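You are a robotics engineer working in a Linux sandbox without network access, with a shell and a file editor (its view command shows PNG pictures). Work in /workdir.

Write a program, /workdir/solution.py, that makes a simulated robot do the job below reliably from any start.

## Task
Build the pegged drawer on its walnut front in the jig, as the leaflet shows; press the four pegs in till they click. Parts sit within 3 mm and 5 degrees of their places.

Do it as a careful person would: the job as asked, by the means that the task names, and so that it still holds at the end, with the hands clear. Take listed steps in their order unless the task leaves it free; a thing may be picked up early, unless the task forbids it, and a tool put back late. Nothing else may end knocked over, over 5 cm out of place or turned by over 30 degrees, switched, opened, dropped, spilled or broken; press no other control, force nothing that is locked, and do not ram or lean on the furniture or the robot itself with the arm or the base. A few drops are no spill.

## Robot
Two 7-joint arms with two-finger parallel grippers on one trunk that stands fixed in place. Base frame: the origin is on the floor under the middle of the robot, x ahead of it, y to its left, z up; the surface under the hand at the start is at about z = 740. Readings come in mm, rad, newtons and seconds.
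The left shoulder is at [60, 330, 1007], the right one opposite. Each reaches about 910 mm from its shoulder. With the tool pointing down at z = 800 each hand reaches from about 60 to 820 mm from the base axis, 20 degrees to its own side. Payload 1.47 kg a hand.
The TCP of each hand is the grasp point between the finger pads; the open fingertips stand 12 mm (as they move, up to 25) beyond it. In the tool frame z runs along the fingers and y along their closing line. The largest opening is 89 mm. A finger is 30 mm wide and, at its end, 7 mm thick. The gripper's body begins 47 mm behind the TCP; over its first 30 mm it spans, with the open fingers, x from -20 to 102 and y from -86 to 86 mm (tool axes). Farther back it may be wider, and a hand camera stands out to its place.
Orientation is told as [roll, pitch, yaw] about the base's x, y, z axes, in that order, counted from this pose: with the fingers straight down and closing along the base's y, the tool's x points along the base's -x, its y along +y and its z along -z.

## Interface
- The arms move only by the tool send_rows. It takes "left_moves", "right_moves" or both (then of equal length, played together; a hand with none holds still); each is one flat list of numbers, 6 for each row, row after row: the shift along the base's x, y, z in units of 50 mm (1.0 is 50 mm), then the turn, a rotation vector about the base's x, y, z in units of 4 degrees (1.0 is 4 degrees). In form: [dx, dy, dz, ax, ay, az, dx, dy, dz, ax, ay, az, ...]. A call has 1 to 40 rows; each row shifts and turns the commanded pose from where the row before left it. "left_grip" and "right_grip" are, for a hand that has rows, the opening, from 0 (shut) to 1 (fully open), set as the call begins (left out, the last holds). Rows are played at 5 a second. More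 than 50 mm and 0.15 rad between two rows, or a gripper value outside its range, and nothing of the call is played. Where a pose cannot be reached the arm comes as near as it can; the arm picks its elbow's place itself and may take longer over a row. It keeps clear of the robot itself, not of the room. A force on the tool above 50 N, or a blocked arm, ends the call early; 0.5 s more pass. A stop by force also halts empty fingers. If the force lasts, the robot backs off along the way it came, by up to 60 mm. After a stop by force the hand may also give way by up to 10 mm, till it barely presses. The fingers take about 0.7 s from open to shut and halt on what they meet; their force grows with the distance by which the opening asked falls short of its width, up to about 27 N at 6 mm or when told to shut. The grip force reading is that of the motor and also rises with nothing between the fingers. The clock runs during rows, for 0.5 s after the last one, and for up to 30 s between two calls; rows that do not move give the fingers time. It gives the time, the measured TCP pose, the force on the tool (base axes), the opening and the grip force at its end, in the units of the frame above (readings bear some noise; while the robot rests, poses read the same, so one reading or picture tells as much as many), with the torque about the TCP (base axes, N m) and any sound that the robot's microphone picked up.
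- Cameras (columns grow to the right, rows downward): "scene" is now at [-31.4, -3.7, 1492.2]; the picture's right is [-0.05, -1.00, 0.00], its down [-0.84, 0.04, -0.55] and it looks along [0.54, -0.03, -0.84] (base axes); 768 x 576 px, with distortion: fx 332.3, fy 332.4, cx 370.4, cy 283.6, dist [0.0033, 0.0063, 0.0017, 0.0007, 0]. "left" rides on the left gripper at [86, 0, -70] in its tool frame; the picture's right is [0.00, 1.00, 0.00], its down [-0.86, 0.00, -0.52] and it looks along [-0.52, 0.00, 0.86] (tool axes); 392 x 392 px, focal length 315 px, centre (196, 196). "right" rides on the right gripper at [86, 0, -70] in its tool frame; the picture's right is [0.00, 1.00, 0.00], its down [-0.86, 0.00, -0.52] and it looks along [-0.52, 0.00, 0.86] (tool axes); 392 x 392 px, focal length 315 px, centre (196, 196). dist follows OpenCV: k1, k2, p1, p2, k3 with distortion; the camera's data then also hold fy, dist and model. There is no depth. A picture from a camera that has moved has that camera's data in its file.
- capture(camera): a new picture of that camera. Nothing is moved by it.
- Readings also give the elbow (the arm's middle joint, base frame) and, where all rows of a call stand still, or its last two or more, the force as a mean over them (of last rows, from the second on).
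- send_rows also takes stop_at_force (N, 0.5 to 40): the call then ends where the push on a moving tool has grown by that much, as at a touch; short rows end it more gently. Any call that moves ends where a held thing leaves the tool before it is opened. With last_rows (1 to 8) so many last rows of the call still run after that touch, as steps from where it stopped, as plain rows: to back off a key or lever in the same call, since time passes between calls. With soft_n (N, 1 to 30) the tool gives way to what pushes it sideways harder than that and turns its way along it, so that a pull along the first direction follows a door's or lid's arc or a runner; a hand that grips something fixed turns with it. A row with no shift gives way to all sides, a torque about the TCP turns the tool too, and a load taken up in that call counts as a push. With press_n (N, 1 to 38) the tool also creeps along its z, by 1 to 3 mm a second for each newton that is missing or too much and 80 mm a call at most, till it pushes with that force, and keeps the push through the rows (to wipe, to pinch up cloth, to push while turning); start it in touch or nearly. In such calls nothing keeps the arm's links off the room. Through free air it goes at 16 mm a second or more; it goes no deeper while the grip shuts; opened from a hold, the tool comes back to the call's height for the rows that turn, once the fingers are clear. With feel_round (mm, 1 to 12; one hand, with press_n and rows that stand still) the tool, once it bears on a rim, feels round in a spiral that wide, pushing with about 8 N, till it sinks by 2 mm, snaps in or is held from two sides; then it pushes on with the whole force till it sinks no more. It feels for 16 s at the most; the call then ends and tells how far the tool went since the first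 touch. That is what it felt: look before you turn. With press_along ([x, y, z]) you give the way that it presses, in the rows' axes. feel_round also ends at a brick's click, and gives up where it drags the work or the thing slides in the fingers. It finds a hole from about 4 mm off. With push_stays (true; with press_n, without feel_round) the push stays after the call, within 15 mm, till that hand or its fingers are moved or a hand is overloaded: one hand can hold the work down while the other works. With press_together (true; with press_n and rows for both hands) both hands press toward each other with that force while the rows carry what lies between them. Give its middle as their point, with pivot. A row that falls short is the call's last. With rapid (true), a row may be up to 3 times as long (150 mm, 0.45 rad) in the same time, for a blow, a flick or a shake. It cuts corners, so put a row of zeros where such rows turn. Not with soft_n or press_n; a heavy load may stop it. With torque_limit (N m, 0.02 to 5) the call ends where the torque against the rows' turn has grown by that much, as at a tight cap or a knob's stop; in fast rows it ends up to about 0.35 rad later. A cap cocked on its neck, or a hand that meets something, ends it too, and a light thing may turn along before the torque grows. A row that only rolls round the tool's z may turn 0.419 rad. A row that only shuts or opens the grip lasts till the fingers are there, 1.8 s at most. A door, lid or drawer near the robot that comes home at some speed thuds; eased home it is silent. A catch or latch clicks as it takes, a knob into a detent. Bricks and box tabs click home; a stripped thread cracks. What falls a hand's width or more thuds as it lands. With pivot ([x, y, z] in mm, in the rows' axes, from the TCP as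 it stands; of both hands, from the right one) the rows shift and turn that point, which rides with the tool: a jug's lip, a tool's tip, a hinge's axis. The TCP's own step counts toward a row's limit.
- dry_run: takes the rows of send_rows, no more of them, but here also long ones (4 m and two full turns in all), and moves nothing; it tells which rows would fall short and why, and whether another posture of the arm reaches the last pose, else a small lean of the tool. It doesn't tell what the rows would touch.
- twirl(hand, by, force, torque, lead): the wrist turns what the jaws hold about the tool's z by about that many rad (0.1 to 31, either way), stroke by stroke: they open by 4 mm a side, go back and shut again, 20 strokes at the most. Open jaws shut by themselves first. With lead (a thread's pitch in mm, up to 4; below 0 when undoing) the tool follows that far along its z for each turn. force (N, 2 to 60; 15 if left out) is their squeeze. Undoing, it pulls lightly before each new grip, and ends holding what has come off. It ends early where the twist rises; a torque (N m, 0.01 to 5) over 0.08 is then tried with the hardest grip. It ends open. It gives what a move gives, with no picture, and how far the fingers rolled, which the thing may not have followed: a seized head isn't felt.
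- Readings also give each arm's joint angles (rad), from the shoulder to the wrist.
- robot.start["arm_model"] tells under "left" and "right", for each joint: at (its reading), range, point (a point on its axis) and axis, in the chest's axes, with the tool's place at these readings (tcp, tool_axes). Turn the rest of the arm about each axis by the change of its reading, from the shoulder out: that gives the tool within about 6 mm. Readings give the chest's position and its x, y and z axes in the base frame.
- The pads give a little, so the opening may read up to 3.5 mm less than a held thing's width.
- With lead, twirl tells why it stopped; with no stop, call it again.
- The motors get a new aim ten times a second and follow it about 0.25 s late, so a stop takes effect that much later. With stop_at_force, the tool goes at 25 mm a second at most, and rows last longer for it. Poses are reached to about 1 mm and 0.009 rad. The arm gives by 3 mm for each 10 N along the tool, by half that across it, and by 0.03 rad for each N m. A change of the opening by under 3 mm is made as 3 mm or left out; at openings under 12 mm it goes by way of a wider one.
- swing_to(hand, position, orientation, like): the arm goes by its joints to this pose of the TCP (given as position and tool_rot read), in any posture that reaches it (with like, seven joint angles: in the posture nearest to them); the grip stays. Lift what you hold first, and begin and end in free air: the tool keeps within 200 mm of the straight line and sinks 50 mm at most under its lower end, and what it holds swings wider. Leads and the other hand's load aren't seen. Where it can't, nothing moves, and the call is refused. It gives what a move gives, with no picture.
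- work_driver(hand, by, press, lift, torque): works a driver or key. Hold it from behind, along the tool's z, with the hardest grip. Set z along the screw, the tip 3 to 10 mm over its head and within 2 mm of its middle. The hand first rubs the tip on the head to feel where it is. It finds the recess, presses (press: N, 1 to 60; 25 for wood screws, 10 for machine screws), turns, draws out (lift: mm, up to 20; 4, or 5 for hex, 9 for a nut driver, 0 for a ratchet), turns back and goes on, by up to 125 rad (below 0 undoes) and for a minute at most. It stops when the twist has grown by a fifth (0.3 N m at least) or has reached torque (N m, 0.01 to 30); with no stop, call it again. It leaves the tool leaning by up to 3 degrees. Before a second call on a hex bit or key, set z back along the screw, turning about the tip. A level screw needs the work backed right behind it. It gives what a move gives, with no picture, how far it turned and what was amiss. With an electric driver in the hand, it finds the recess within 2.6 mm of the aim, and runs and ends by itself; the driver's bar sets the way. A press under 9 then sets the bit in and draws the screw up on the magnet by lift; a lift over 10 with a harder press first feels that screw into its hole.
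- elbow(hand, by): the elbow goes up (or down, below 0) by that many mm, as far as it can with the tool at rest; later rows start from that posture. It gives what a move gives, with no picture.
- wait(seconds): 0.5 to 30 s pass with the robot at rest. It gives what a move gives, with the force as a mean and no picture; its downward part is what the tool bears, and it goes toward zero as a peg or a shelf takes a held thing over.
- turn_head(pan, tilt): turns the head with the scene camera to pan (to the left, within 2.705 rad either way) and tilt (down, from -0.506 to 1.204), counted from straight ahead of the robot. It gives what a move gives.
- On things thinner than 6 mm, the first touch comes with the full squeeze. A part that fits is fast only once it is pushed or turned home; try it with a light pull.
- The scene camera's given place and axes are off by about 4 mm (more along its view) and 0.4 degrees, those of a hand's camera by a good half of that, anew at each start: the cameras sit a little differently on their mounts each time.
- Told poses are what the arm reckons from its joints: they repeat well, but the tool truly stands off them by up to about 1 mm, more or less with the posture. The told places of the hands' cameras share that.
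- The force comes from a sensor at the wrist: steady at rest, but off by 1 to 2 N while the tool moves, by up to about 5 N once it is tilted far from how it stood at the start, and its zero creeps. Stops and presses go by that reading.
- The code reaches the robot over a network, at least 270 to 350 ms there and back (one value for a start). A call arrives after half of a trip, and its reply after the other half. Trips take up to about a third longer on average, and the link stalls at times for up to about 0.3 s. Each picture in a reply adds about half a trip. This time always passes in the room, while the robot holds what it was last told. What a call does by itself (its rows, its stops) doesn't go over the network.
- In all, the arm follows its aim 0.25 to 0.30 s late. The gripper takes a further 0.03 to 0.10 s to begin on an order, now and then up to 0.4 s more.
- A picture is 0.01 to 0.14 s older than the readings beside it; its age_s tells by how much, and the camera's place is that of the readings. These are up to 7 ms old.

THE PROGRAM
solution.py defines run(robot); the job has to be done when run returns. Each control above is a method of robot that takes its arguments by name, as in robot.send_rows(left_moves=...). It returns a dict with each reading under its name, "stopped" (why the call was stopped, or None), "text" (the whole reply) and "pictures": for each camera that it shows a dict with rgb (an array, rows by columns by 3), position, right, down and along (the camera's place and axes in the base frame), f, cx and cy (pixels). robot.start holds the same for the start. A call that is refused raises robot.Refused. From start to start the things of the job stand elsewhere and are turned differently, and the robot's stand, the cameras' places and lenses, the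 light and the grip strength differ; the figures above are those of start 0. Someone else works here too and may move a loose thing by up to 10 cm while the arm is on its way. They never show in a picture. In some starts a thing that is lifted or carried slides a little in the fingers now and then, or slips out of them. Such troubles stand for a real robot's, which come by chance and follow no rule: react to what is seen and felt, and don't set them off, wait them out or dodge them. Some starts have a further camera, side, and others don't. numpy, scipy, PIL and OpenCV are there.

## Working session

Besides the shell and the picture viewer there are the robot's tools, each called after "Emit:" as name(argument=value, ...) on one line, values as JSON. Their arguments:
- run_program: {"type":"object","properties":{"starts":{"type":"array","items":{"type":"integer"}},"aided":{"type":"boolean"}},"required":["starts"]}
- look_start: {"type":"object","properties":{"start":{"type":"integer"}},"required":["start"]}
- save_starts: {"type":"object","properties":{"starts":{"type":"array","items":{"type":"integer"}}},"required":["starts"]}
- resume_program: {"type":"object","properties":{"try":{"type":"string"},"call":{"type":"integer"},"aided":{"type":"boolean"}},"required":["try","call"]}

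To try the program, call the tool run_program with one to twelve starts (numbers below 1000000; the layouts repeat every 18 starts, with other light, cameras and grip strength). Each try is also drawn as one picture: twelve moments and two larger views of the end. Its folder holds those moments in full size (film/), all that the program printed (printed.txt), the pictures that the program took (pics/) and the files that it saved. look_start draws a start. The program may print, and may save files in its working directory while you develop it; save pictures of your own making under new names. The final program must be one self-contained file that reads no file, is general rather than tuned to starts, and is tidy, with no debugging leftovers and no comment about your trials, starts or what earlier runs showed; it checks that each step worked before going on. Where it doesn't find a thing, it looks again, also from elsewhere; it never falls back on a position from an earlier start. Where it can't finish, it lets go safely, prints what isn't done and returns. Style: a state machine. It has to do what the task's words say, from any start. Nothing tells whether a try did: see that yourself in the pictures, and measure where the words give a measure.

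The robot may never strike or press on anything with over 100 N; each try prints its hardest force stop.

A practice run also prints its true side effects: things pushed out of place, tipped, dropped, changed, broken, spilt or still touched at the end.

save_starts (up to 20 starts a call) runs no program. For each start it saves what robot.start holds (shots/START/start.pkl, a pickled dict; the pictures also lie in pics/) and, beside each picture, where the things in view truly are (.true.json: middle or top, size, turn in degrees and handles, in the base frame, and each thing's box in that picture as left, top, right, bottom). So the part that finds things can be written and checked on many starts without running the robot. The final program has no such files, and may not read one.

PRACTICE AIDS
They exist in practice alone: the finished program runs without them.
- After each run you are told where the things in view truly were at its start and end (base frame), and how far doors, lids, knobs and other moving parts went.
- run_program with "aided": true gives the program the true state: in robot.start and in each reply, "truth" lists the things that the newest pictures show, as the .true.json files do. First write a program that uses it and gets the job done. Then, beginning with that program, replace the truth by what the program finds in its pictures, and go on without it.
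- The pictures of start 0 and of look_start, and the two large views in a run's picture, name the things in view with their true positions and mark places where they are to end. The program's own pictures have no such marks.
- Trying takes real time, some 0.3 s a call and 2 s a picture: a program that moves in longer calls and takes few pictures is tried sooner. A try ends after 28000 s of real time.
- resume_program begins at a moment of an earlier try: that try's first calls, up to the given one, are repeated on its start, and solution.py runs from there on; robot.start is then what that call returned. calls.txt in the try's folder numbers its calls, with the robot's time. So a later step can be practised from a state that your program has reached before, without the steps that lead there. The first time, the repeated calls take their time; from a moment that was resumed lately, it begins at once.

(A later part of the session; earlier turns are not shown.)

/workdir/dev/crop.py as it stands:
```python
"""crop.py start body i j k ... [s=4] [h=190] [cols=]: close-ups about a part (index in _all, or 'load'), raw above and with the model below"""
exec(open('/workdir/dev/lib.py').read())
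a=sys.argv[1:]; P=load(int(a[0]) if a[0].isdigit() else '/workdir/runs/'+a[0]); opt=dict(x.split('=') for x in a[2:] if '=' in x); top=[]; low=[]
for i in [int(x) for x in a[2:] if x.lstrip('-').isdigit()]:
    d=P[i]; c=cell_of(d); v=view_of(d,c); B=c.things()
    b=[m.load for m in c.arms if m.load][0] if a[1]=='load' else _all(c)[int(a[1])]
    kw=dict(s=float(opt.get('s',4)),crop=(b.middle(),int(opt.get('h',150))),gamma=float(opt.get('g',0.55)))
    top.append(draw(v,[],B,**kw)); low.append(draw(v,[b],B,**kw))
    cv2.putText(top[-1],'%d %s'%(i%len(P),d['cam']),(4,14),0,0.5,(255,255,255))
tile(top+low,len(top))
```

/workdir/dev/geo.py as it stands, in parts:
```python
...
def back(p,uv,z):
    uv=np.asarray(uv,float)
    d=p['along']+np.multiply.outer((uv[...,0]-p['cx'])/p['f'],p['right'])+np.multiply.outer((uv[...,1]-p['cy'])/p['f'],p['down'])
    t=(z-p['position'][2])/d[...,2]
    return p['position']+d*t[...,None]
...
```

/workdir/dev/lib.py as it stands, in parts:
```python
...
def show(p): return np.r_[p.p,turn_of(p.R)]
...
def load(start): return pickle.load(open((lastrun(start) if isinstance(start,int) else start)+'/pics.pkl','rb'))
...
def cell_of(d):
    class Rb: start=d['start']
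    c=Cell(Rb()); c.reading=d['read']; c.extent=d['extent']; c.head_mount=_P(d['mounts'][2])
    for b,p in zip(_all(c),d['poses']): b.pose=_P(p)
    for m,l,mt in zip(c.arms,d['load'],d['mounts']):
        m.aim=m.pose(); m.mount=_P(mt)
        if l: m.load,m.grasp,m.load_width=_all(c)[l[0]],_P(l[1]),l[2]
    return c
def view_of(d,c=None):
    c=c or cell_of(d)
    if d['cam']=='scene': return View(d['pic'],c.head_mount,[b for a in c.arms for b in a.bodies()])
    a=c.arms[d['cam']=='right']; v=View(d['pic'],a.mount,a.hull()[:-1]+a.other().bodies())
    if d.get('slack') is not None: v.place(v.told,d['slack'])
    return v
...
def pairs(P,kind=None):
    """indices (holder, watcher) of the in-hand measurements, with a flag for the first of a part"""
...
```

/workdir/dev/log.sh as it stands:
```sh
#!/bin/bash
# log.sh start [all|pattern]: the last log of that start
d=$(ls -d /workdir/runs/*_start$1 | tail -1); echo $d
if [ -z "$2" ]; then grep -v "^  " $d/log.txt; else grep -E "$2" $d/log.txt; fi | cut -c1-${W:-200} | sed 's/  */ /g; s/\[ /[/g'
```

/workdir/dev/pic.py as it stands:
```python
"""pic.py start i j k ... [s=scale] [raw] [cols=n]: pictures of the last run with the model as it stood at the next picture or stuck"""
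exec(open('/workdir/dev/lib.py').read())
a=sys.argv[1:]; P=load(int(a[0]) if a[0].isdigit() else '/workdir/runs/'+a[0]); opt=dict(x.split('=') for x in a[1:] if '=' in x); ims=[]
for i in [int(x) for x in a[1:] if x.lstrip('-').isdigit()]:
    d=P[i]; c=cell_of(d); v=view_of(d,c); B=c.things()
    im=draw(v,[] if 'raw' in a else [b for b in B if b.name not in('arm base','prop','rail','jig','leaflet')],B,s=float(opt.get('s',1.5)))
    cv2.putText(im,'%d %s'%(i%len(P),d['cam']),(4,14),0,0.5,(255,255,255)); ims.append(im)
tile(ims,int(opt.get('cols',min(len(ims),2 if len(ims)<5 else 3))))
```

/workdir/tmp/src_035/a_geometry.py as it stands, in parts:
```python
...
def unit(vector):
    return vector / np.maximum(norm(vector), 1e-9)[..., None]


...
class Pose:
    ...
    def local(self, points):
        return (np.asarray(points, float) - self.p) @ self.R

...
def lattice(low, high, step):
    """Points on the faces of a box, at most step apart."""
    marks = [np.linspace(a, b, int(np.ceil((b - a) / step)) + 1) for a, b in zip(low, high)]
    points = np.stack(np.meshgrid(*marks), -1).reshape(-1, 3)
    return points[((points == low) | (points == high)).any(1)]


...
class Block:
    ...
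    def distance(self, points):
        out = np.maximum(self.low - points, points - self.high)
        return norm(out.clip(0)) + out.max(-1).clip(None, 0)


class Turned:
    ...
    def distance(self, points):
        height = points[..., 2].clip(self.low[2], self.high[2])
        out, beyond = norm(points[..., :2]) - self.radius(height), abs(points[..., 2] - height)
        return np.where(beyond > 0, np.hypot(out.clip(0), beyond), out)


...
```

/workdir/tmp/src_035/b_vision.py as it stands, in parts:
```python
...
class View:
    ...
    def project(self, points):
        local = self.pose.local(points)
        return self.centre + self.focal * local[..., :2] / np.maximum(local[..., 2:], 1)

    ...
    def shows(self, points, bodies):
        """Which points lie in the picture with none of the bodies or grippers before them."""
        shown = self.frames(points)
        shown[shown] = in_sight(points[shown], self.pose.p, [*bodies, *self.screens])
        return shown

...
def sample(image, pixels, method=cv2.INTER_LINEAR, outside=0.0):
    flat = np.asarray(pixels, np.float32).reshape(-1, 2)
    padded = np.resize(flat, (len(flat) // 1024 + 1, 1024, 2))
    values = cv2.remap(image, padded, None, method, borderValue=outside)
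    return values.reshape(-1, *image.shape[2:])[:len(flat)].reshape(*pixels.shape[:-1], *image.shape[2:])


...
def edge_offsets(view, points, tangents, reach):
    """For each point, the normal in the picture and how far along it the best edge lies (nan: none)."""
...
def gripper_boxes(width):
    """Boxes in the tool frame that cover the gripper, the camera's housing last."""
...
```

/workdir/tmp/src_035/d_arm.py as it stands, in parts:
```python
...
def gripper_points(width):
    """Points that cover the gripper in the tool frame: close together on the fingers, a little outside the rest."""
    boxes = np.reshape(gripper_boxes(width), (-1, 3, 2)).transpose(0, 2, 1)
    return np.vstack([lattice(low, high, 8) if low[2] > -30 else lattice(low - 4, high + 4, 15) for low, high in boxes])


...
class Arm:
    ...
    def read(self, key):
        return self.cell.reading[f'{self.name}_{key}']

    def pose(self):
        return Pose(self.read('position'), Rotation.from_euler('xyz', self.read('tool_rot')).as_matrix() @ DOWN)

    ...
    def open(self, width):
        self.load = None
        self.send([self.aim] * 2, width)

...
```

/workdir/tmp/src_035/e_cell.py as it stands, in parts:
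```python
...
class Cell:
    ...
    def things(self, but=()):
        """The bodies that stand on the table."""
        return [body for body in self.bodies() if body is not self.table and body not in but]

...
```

```bash
cd /workdir && OMP_NUM_THREADS=1 python3 dev/crop.py 22 load 80 81 84 85 s=5 h=200 && python3 - <<'EOF'
exec(open('/workdir/dev/lib.py').read())
P=load(22); d=P[85]; c=cell_of(d); a=c.arms[0]; t=a.pose()-5.3*Z
pts=t(gripper_points(13))
print(sorted((round(float(b.distance(pts).min()),1),b.name) for b in c.things([a.load]))[:4])
print(show(a.grasp), [show(b.pose) for b in (c.back,c.sides[1])])
EOF
W=130 dev/log.sh 22 "^pushed bottom|^press" | tail -6
```

```text
[(-0.2, 'back'), (0.4, 'left side'), (12.4, 'peg'), (121.3, 'side stand')]
[  16.96   -0.41   39.12 -103.17  -86.62   55.36] [array([526.59, 100.81, 931.8 ,   0.3 ,   0.35,  -0.13]), array([534.65, 208.45, 760.63,  -0.22,  -0.04,   0.28])]
press 2 [-0.49 -0.08 -10.8 ] [0.5 -0.1 1.9] [0.12 -0.05 0. ] 2.14 None
press 6 [0.03 0.05 -0.1 ] [-0.3 -1.2 6.4] [0.15 0.19 0. ] 2.95 None
press 11 [-0.75 0.07 -0.2 ] [0.3 1. 10.4] [0.08 0.14 0. ] 2.85 None
press 3 [0.03 -0.08 -0.2 ] [-0.9 -0.9 3.1] [0.17 0.16 0. ] 2.85 None
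press 2 [0.03 -0.08 -0.2 ] [-0.9 -0.6 1.9] [0.18 0.14 0. ] 2.85 None
pushed bottom False -0.15
```

View /workdir/tmp/m.png

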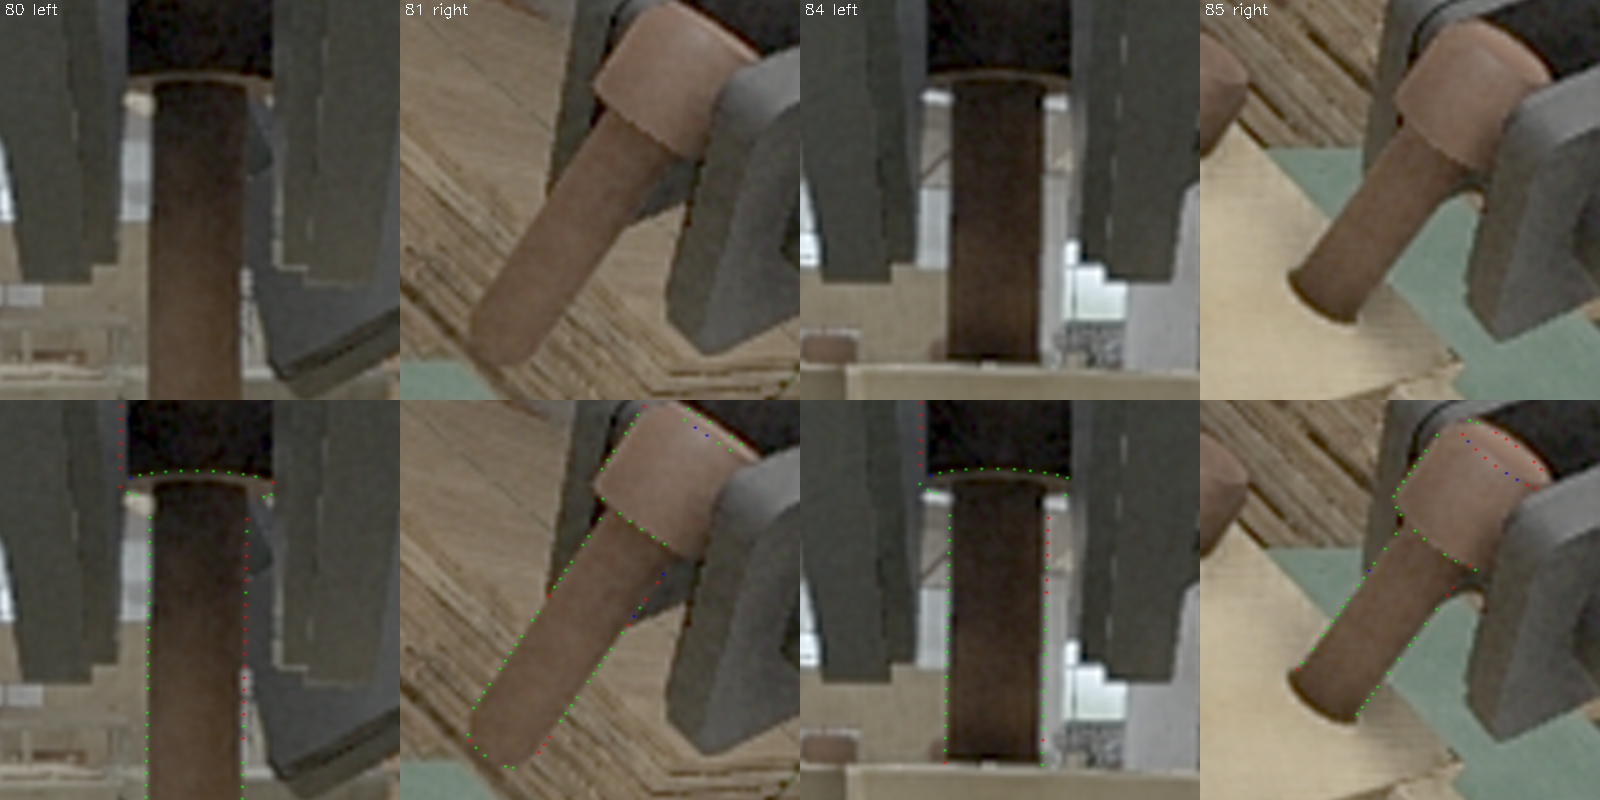

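```bash
cd /workdir && python3 - <<'EOF'
exec(open('/workdir/dev/lib.py').read())
P=load(22); d=P[85]; c=cell_of(d); a=c.arms[0]; t=a.pose()-5.3*Z
for box in gripper_boxes(13):
    lo,hi=np.reshape(box,(3,2)).T; L=lattice(lo,hi,1.5); dist=c.back.distance(t(L)); k=dist.argmin()
    print(np.round(box),round(dist[k],1),L[k],c.back.pose.local(t(L[k])))
EOF
OMP_NUM_THREADS=1 python3 dev/pic.py 22 84 85 s=2 raw
```

```text
[-15.  15. -14.  -6.  15.  25.] -0.0 [15.   -6.5  24.66] [ 12.24 119.53  -0.02]
[-15.  15.   6.  14.  15.  25.] -0.2 [15.    9.3  24.66] [ 27.79 116.75  -0.2 ]
[-15.  15. -14.  -6.   7.  15.] 8.0 [15.   -6.5  14.66] [ 13.77 127.68   5.58]
[-15.  15.   6.  14.   7.  15.] 6.1 [15.    9.17 14.66] [ 29.19 124.91   5.4 ]
[-15.  15. -20.  -6. -13.   7.] 15.8 [15.   -6.5   6.66] [ 14.99 134.19  10.06]
[-15.  15.   6.  20. -13.   7.] 13.7 [15.    9.39  6.66] [ 30.62 131.39   9.88]
[-20.  20. -32.  -8. -37. -13.] 35.8 [ 17.04  -8.5  -13.34] [ 16.25 151.96  19.6 ]
[-23.  23. -62. -15. -85. -37.] 60.5 [ 17.06 -15.   -37.34] [ 13.52 172.66  33.09]
[-20.  20.   8.  32. -37. -13.] 33.4 [ 18.52  10.   -13.34] [ 34.59 149.51  18.15]
[-23.  23.  15.  62. -85. -37.] 57.7 [ 18.55  15.   -37.34] [ 43.18 168.19  31.51]
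[ -58  -40  -21   21 -125  -76] 112.2 [-40.   9. -76.] [ 37.94 168.36 101.73]
[ -40   40  -58   58 -160  -75] 95.1 [ 17.78   8.92 -75.  ] [ 42.87 199.51  53.31]
[  40  106  -24   24 -125  -47] 70.7 [ 40.   9. -47.] [ 40.66 188.98  19.22]
```

View /workdir/tmp/m.png

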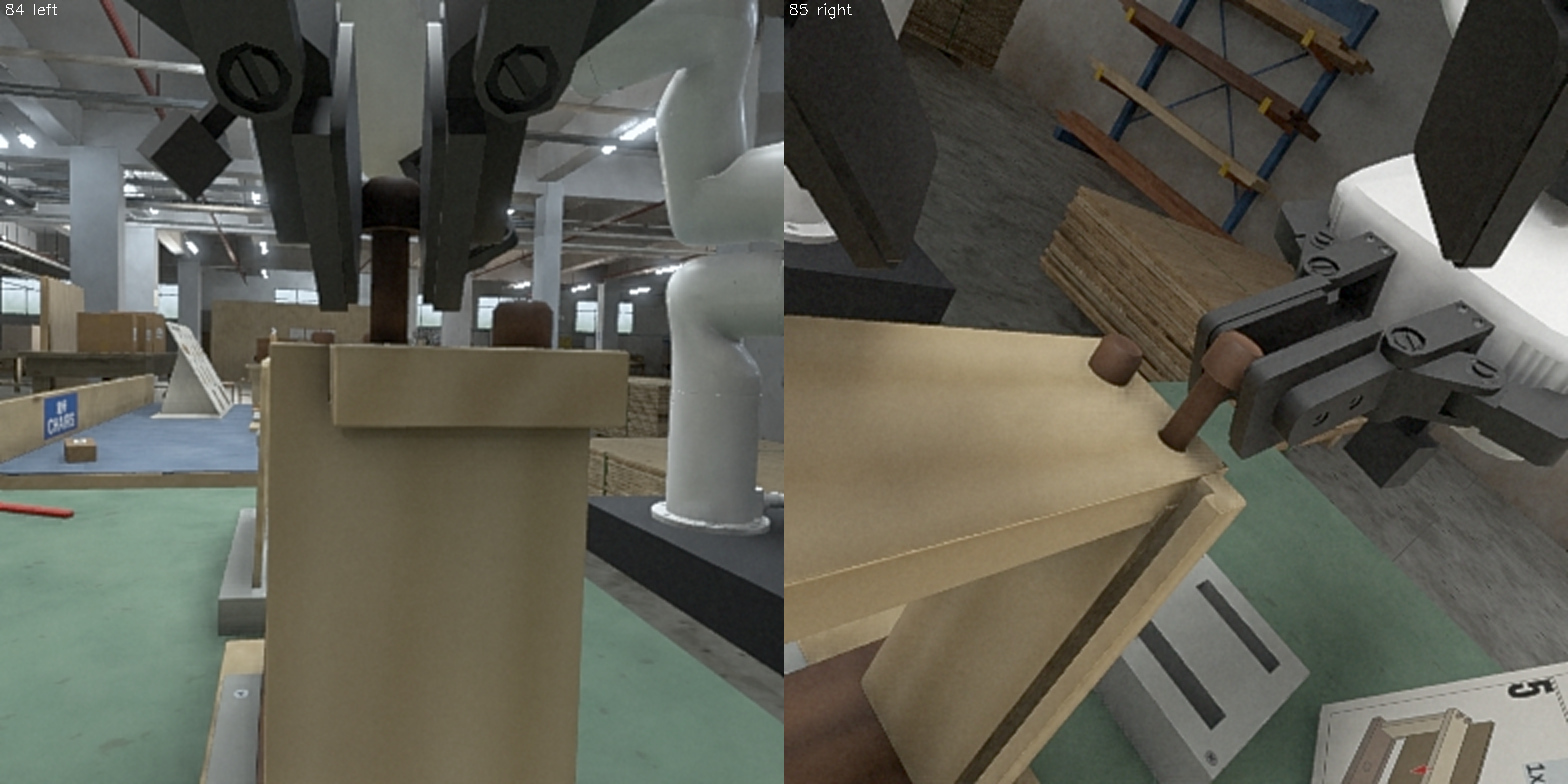

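```bash
cd /workdir && n=$(grep -n "^socket" runs/035_start5/log.txt | head -1 | cut -d: -f1); sed -n "$((n-42)),$((n-12))p" runs/035_start5/log.txt | cut -c1-130 | sed 's/  */ /g; s/q=\[[^]]*\]//' | grep -v "^ send\|^ swing"; OMP_NUM_THREADS=1 python3 dev/crop.py 5 load 46 47 48 49 50 51 s=5 h=140
```

```text
 pic 47 right t=378
refit peg [380.09 126.4 743.97 -0.01 -0.05 0.05] 0.59 51
credible peg 0.59 51 1.00 0.00
 pic 48 right t=418
 pic 49 left t=418
measure peg [ 465.8 -206.93 954.03 0.01 1.7 0.09] 2 in hand moved [ 1.31 -0.44 1.46 -0.21 1.64 -0. ]
credible peg 0.69 129 0.71 0.03
 pic 50 right t=424
 pic 51 left t=424
measure peg [ 464.46 -207.27 936.74 -0.25 -0.39 0.08] 1 in hand moved [-0.2 -0.54 -0.38 -0.16 -0.42 -0.01]
credible peg 0.69 119 0.78 0.02
 pic 52 right t=428
 pic 53 left t=428
measure peg [ 466.94 -206.54 927.75 0.23 -3.71 0.07] 1 in hand moved [ 1.79 0.32 0.31 0.02 -3.32 -0.02]
credible peg 0.77 110 0.75 0.01
enter peg [ 1.56 0.6 -4.55] [0.5, 0.3, -0.2]Traceback (most recent call last):
  File "/workdir/dev/crop.py", line 6, in <module>
    b=[m.load for m in c.arms if m.load][0] if a[1]=='load' else _all(c)[int(a[1])]
      ~~~~~~~~~~~~~~~~~~~~~~~~~~~~~~~~~~^^^
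IndexError: list index out of range
```

View /workdir/tmp/m.png

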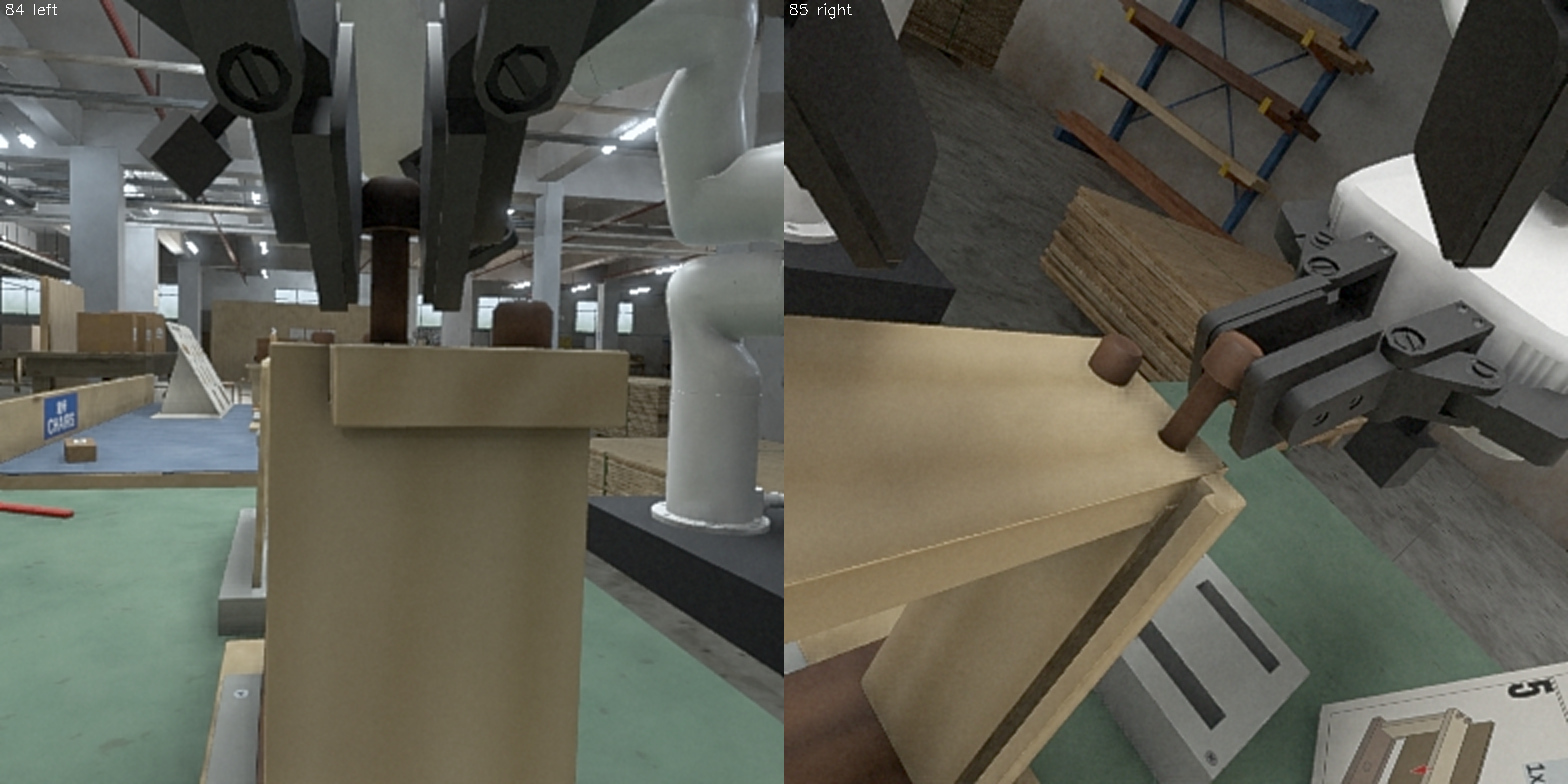

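```bash
cd /workdir && OMP_NUM_THREADS=1 python3 dev/crop.py 5 load 48 49 50 51 52 53 s=5 h=140
```

```text
(no output)
```

View /workdir/tmp/m.png

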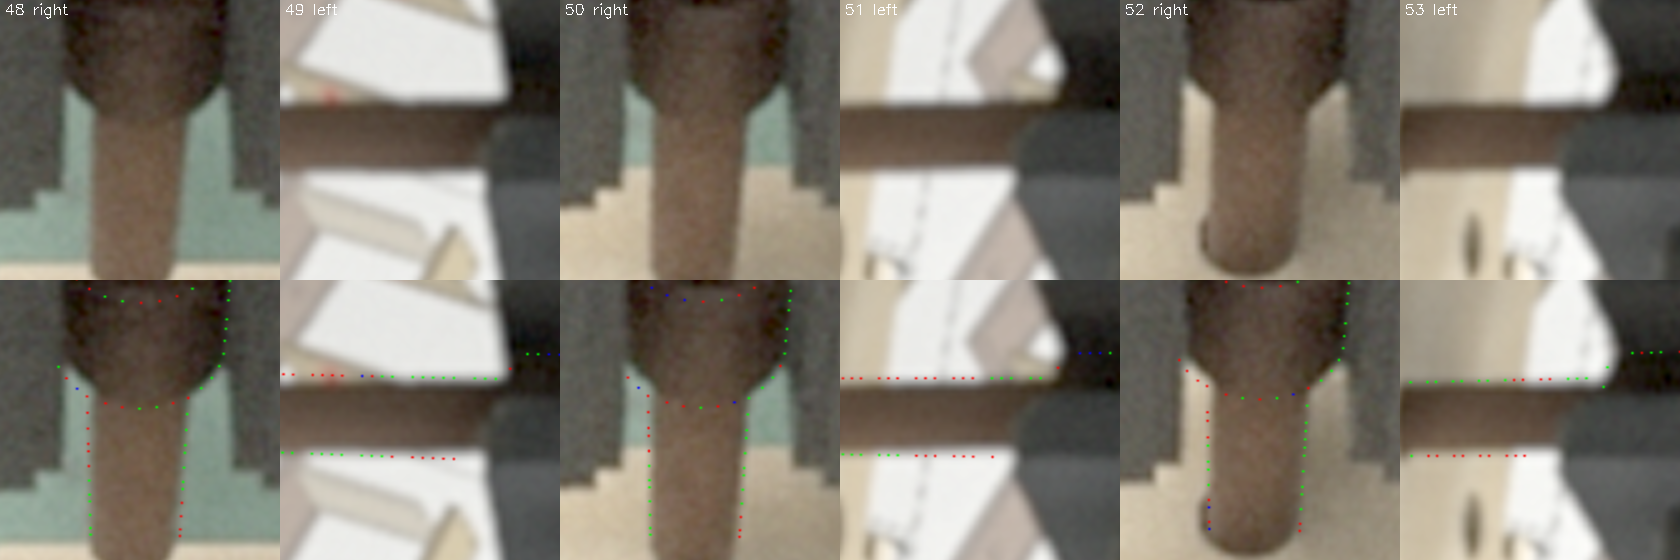

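```bash
cd /workdir && cat > tmp/t_w.py <<'EOF'
exec(open('/workdir/dev/lib.py').read())
rows=[]
for run in sorted(glob.glob('runs/035_*'))+sorted(glob.glob('runs/033_start1*')):
    P=load('/workdir/'+run); res=[]
    for h,w,f in pairs(P,lambda k:k>=9):
        for kind,i in (('own',h),('watch',w)):
            if i is None: continue
            d=P[i]; c=cell_of(d); v=view_of(d,c); peg=[m.load for m in c.arms if m.load][0]
            eye=peg.pose.local(v.pose.p); ac=unit(np.cross(Z,eye)); hs=np.arange(6,22,1.)
            pts=[peg.pose(hs[:,None]*Z+way*4*ac) for way in (1,-1)]
            ok=v.shows(pts[0],c.things([peg]))&v.shows(pts[1],c.things([peg]))
            if ok.sum()<6: continue
            scale=v.focal[0]/v.pose.local(peg.pose(14*Z))[2]; out=[]
            raw=v.image.copy()
            for g in (1,1.6,2.2):
                v.image=np.float32(255*(raw/255)**g); v.slopes={}; tot=0
                for way,p in zip((1,-1),pts):
                    n,o,_=edge_offsets(v,p[ok],0*p[ok]+peg.pose.R[:,2],2.5)
                    sg=np.sign(((v.project(p[ok]+peg.pose.R@ac*way)-v.project(p[ok]))*n).sum(1)); tot=tot+o*sg
                out.append(np.nanmedian(tot))
            bg=np.mean([sample(raw,v.project(peg.pose(hs[ok,None]*Z+way*6*ac))).mean() for way in (1,-1)]); fg=sample(raw,v.project(peg.pose(hs[ok,None]*Z))).mean()
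            res.append([kind=='own',scale,np.log(bg/fg),*out])
    res=np.array(res); rows.append(res); print(run[5:],len(res),'own',np.nanmedian(res[res[:,0]==1,1:],0),'watch',np.nanmedian(res[res[:,0]==0,1:],0))
R=np.vstack(rows)
for lo,hi in ((-1,0.3),(0.3,0.6),(0.6,0.9),(0.9,1.2),(1.2,1.5),(1.5,3)):
    k=(R[:,2]>lo)&(R[:,2]<=hi); print(lo,hi,k.sum(),np.nanmedian(R[k,1:],0),np.nanstd(R[k,3:],0))
EOF
OMP_NUM_THREADS=1 timeout 550 python3 -W ignore tmp/t_w.py
```

```text
035_start12 24 own [ 2.33  1.31 -0.44 -0.25 -0.12] watch [ 1.76  1.23 -0.88 -0.52 -0.26]
035_start14 24 own [ 2.32  1.14 -0.28 -0.15 -0.05] watch [ 1.92  1.45 -0.45 -0.29 -0.18]
035_start15 24 own [ 2.22  0.84 -0.4  -0.17 -0.04] watch [ 1.46  0.61 -0.45 -0.32 -0.18]
035_start18 24 own [ 2.32  1.62 -0.26 -0.17 -0.1 ] watch [ 1.78  0.9  -0.18 -0.11 -0.1 ]
035_start19 24 own [ 2.31  1.25 -0.43 -0.23 -0.02] watch [ 1.9   1.28 -0.66 -0.38 -0.19]
035_start20 24 own [ 2.24  1.1  -0.26 -0.19 -0.1 ] watch [ 1.49  0.61 -0.39 -0.21 -0.08]
035_start22 42 own [ 2.33  1.54 -0.41 -0.25 -0.1 ] watch [ 1.93  0.82 -0.27 -0.21 -0.14]
035_start25 24 own [ 2.29  1.09 -0.19 -0.08  0.02] watch [ 1.4   0.88 -0.23 -0.17 -0.12]
035_start26 24 own [ 2.33  1.59 -0.91 -0.39 -0.04] watch [ 1.7   0.6  -0.41 -0.29 -0.17]
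035_start5 6 own [ 2.4   0.78 -0.63 -0.34 -0.08] watch [ 1.93  1.85 -1.24 -0.67 -0.22]
035_start6 24 own [ 2.4   1.47 -0.05  0.01  0.05] watch [ 1.42  0.57 -0.26 -0.13 -0.03]
035_start9 24 own [ 2.38  1.27 -0.73 -0.3   0.05] watch [ 1.47  0.82 -0.56 -0.32 -0.17]
033_start10 44 own [ 2.39  1.18 -0.8  -0.35  0.03] watch [ 1.99  1.39 -0.47 -0.28 -0.15]
033_start11 24 own [ 2.29  0.92 -0.5  -0.28 -0.09] watch [ 1.93  1.16 -0.73 -0.44 -0.13]
033_start12 18 own [ 2.34  1.29 -0.38 -0.2  -0.08] watch [ 1.93  0.96 -0.66 -0.45 -0.2 ]
033_start13 24 own [ 2.29  1.58 -0.15 -0.05 -0.  ] watch [ 1.73  0.78 -0.28 -0.24 -0.19]
033_start14 28 own [ 2.3   1.12 -0.18 -0.05  0.06] watch [ 1.69  1.2  -0.48 -0.3  -0.17]
033_start15 6 own [ 2.14  0.6  -0.08 -0.    0.07] watch [ 1.62  0.88 -0.48 -0.3  -0.16]
033_start16 23 own [ 2.36  1.49 -0.57 -0.26 -0.01] watch [ 1.98  1.04 -0.53 -0.23 -0.03]
033_start17 28 own [ 2.3   0.98 -0.29 -0.11  0.05] watch [ 1.32  0.97 -0.5  -0.3  -0.14]
-1 0.3 23 [ 1.97  0.16 -0.19 -0.13 -0.15] [0.57 0.7  0.81]
0.3 0.6 51 [ 1.94  0.49 -0.27 -0.16 -0.08] [0.56 0.47 0.54]
0.6 0.9 95 [ 1.91  0.79 -0.3  -0.18 -0.08] [0.29 0.25 0.32]
0.9 1.2 115 [ 2.26  1.06 -0.41 -0.26 -0.09] [0.32 0.27 0.28]
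1.2 1.5 88 [ 2.3   1.32 -0.5  -0.26 -0.08] [0.53 0.48 0.47]
1.5 3 111 [ 2.3   1.81 -0.51 -0.25 -0.08] [0.29 0.2  0.19]
```

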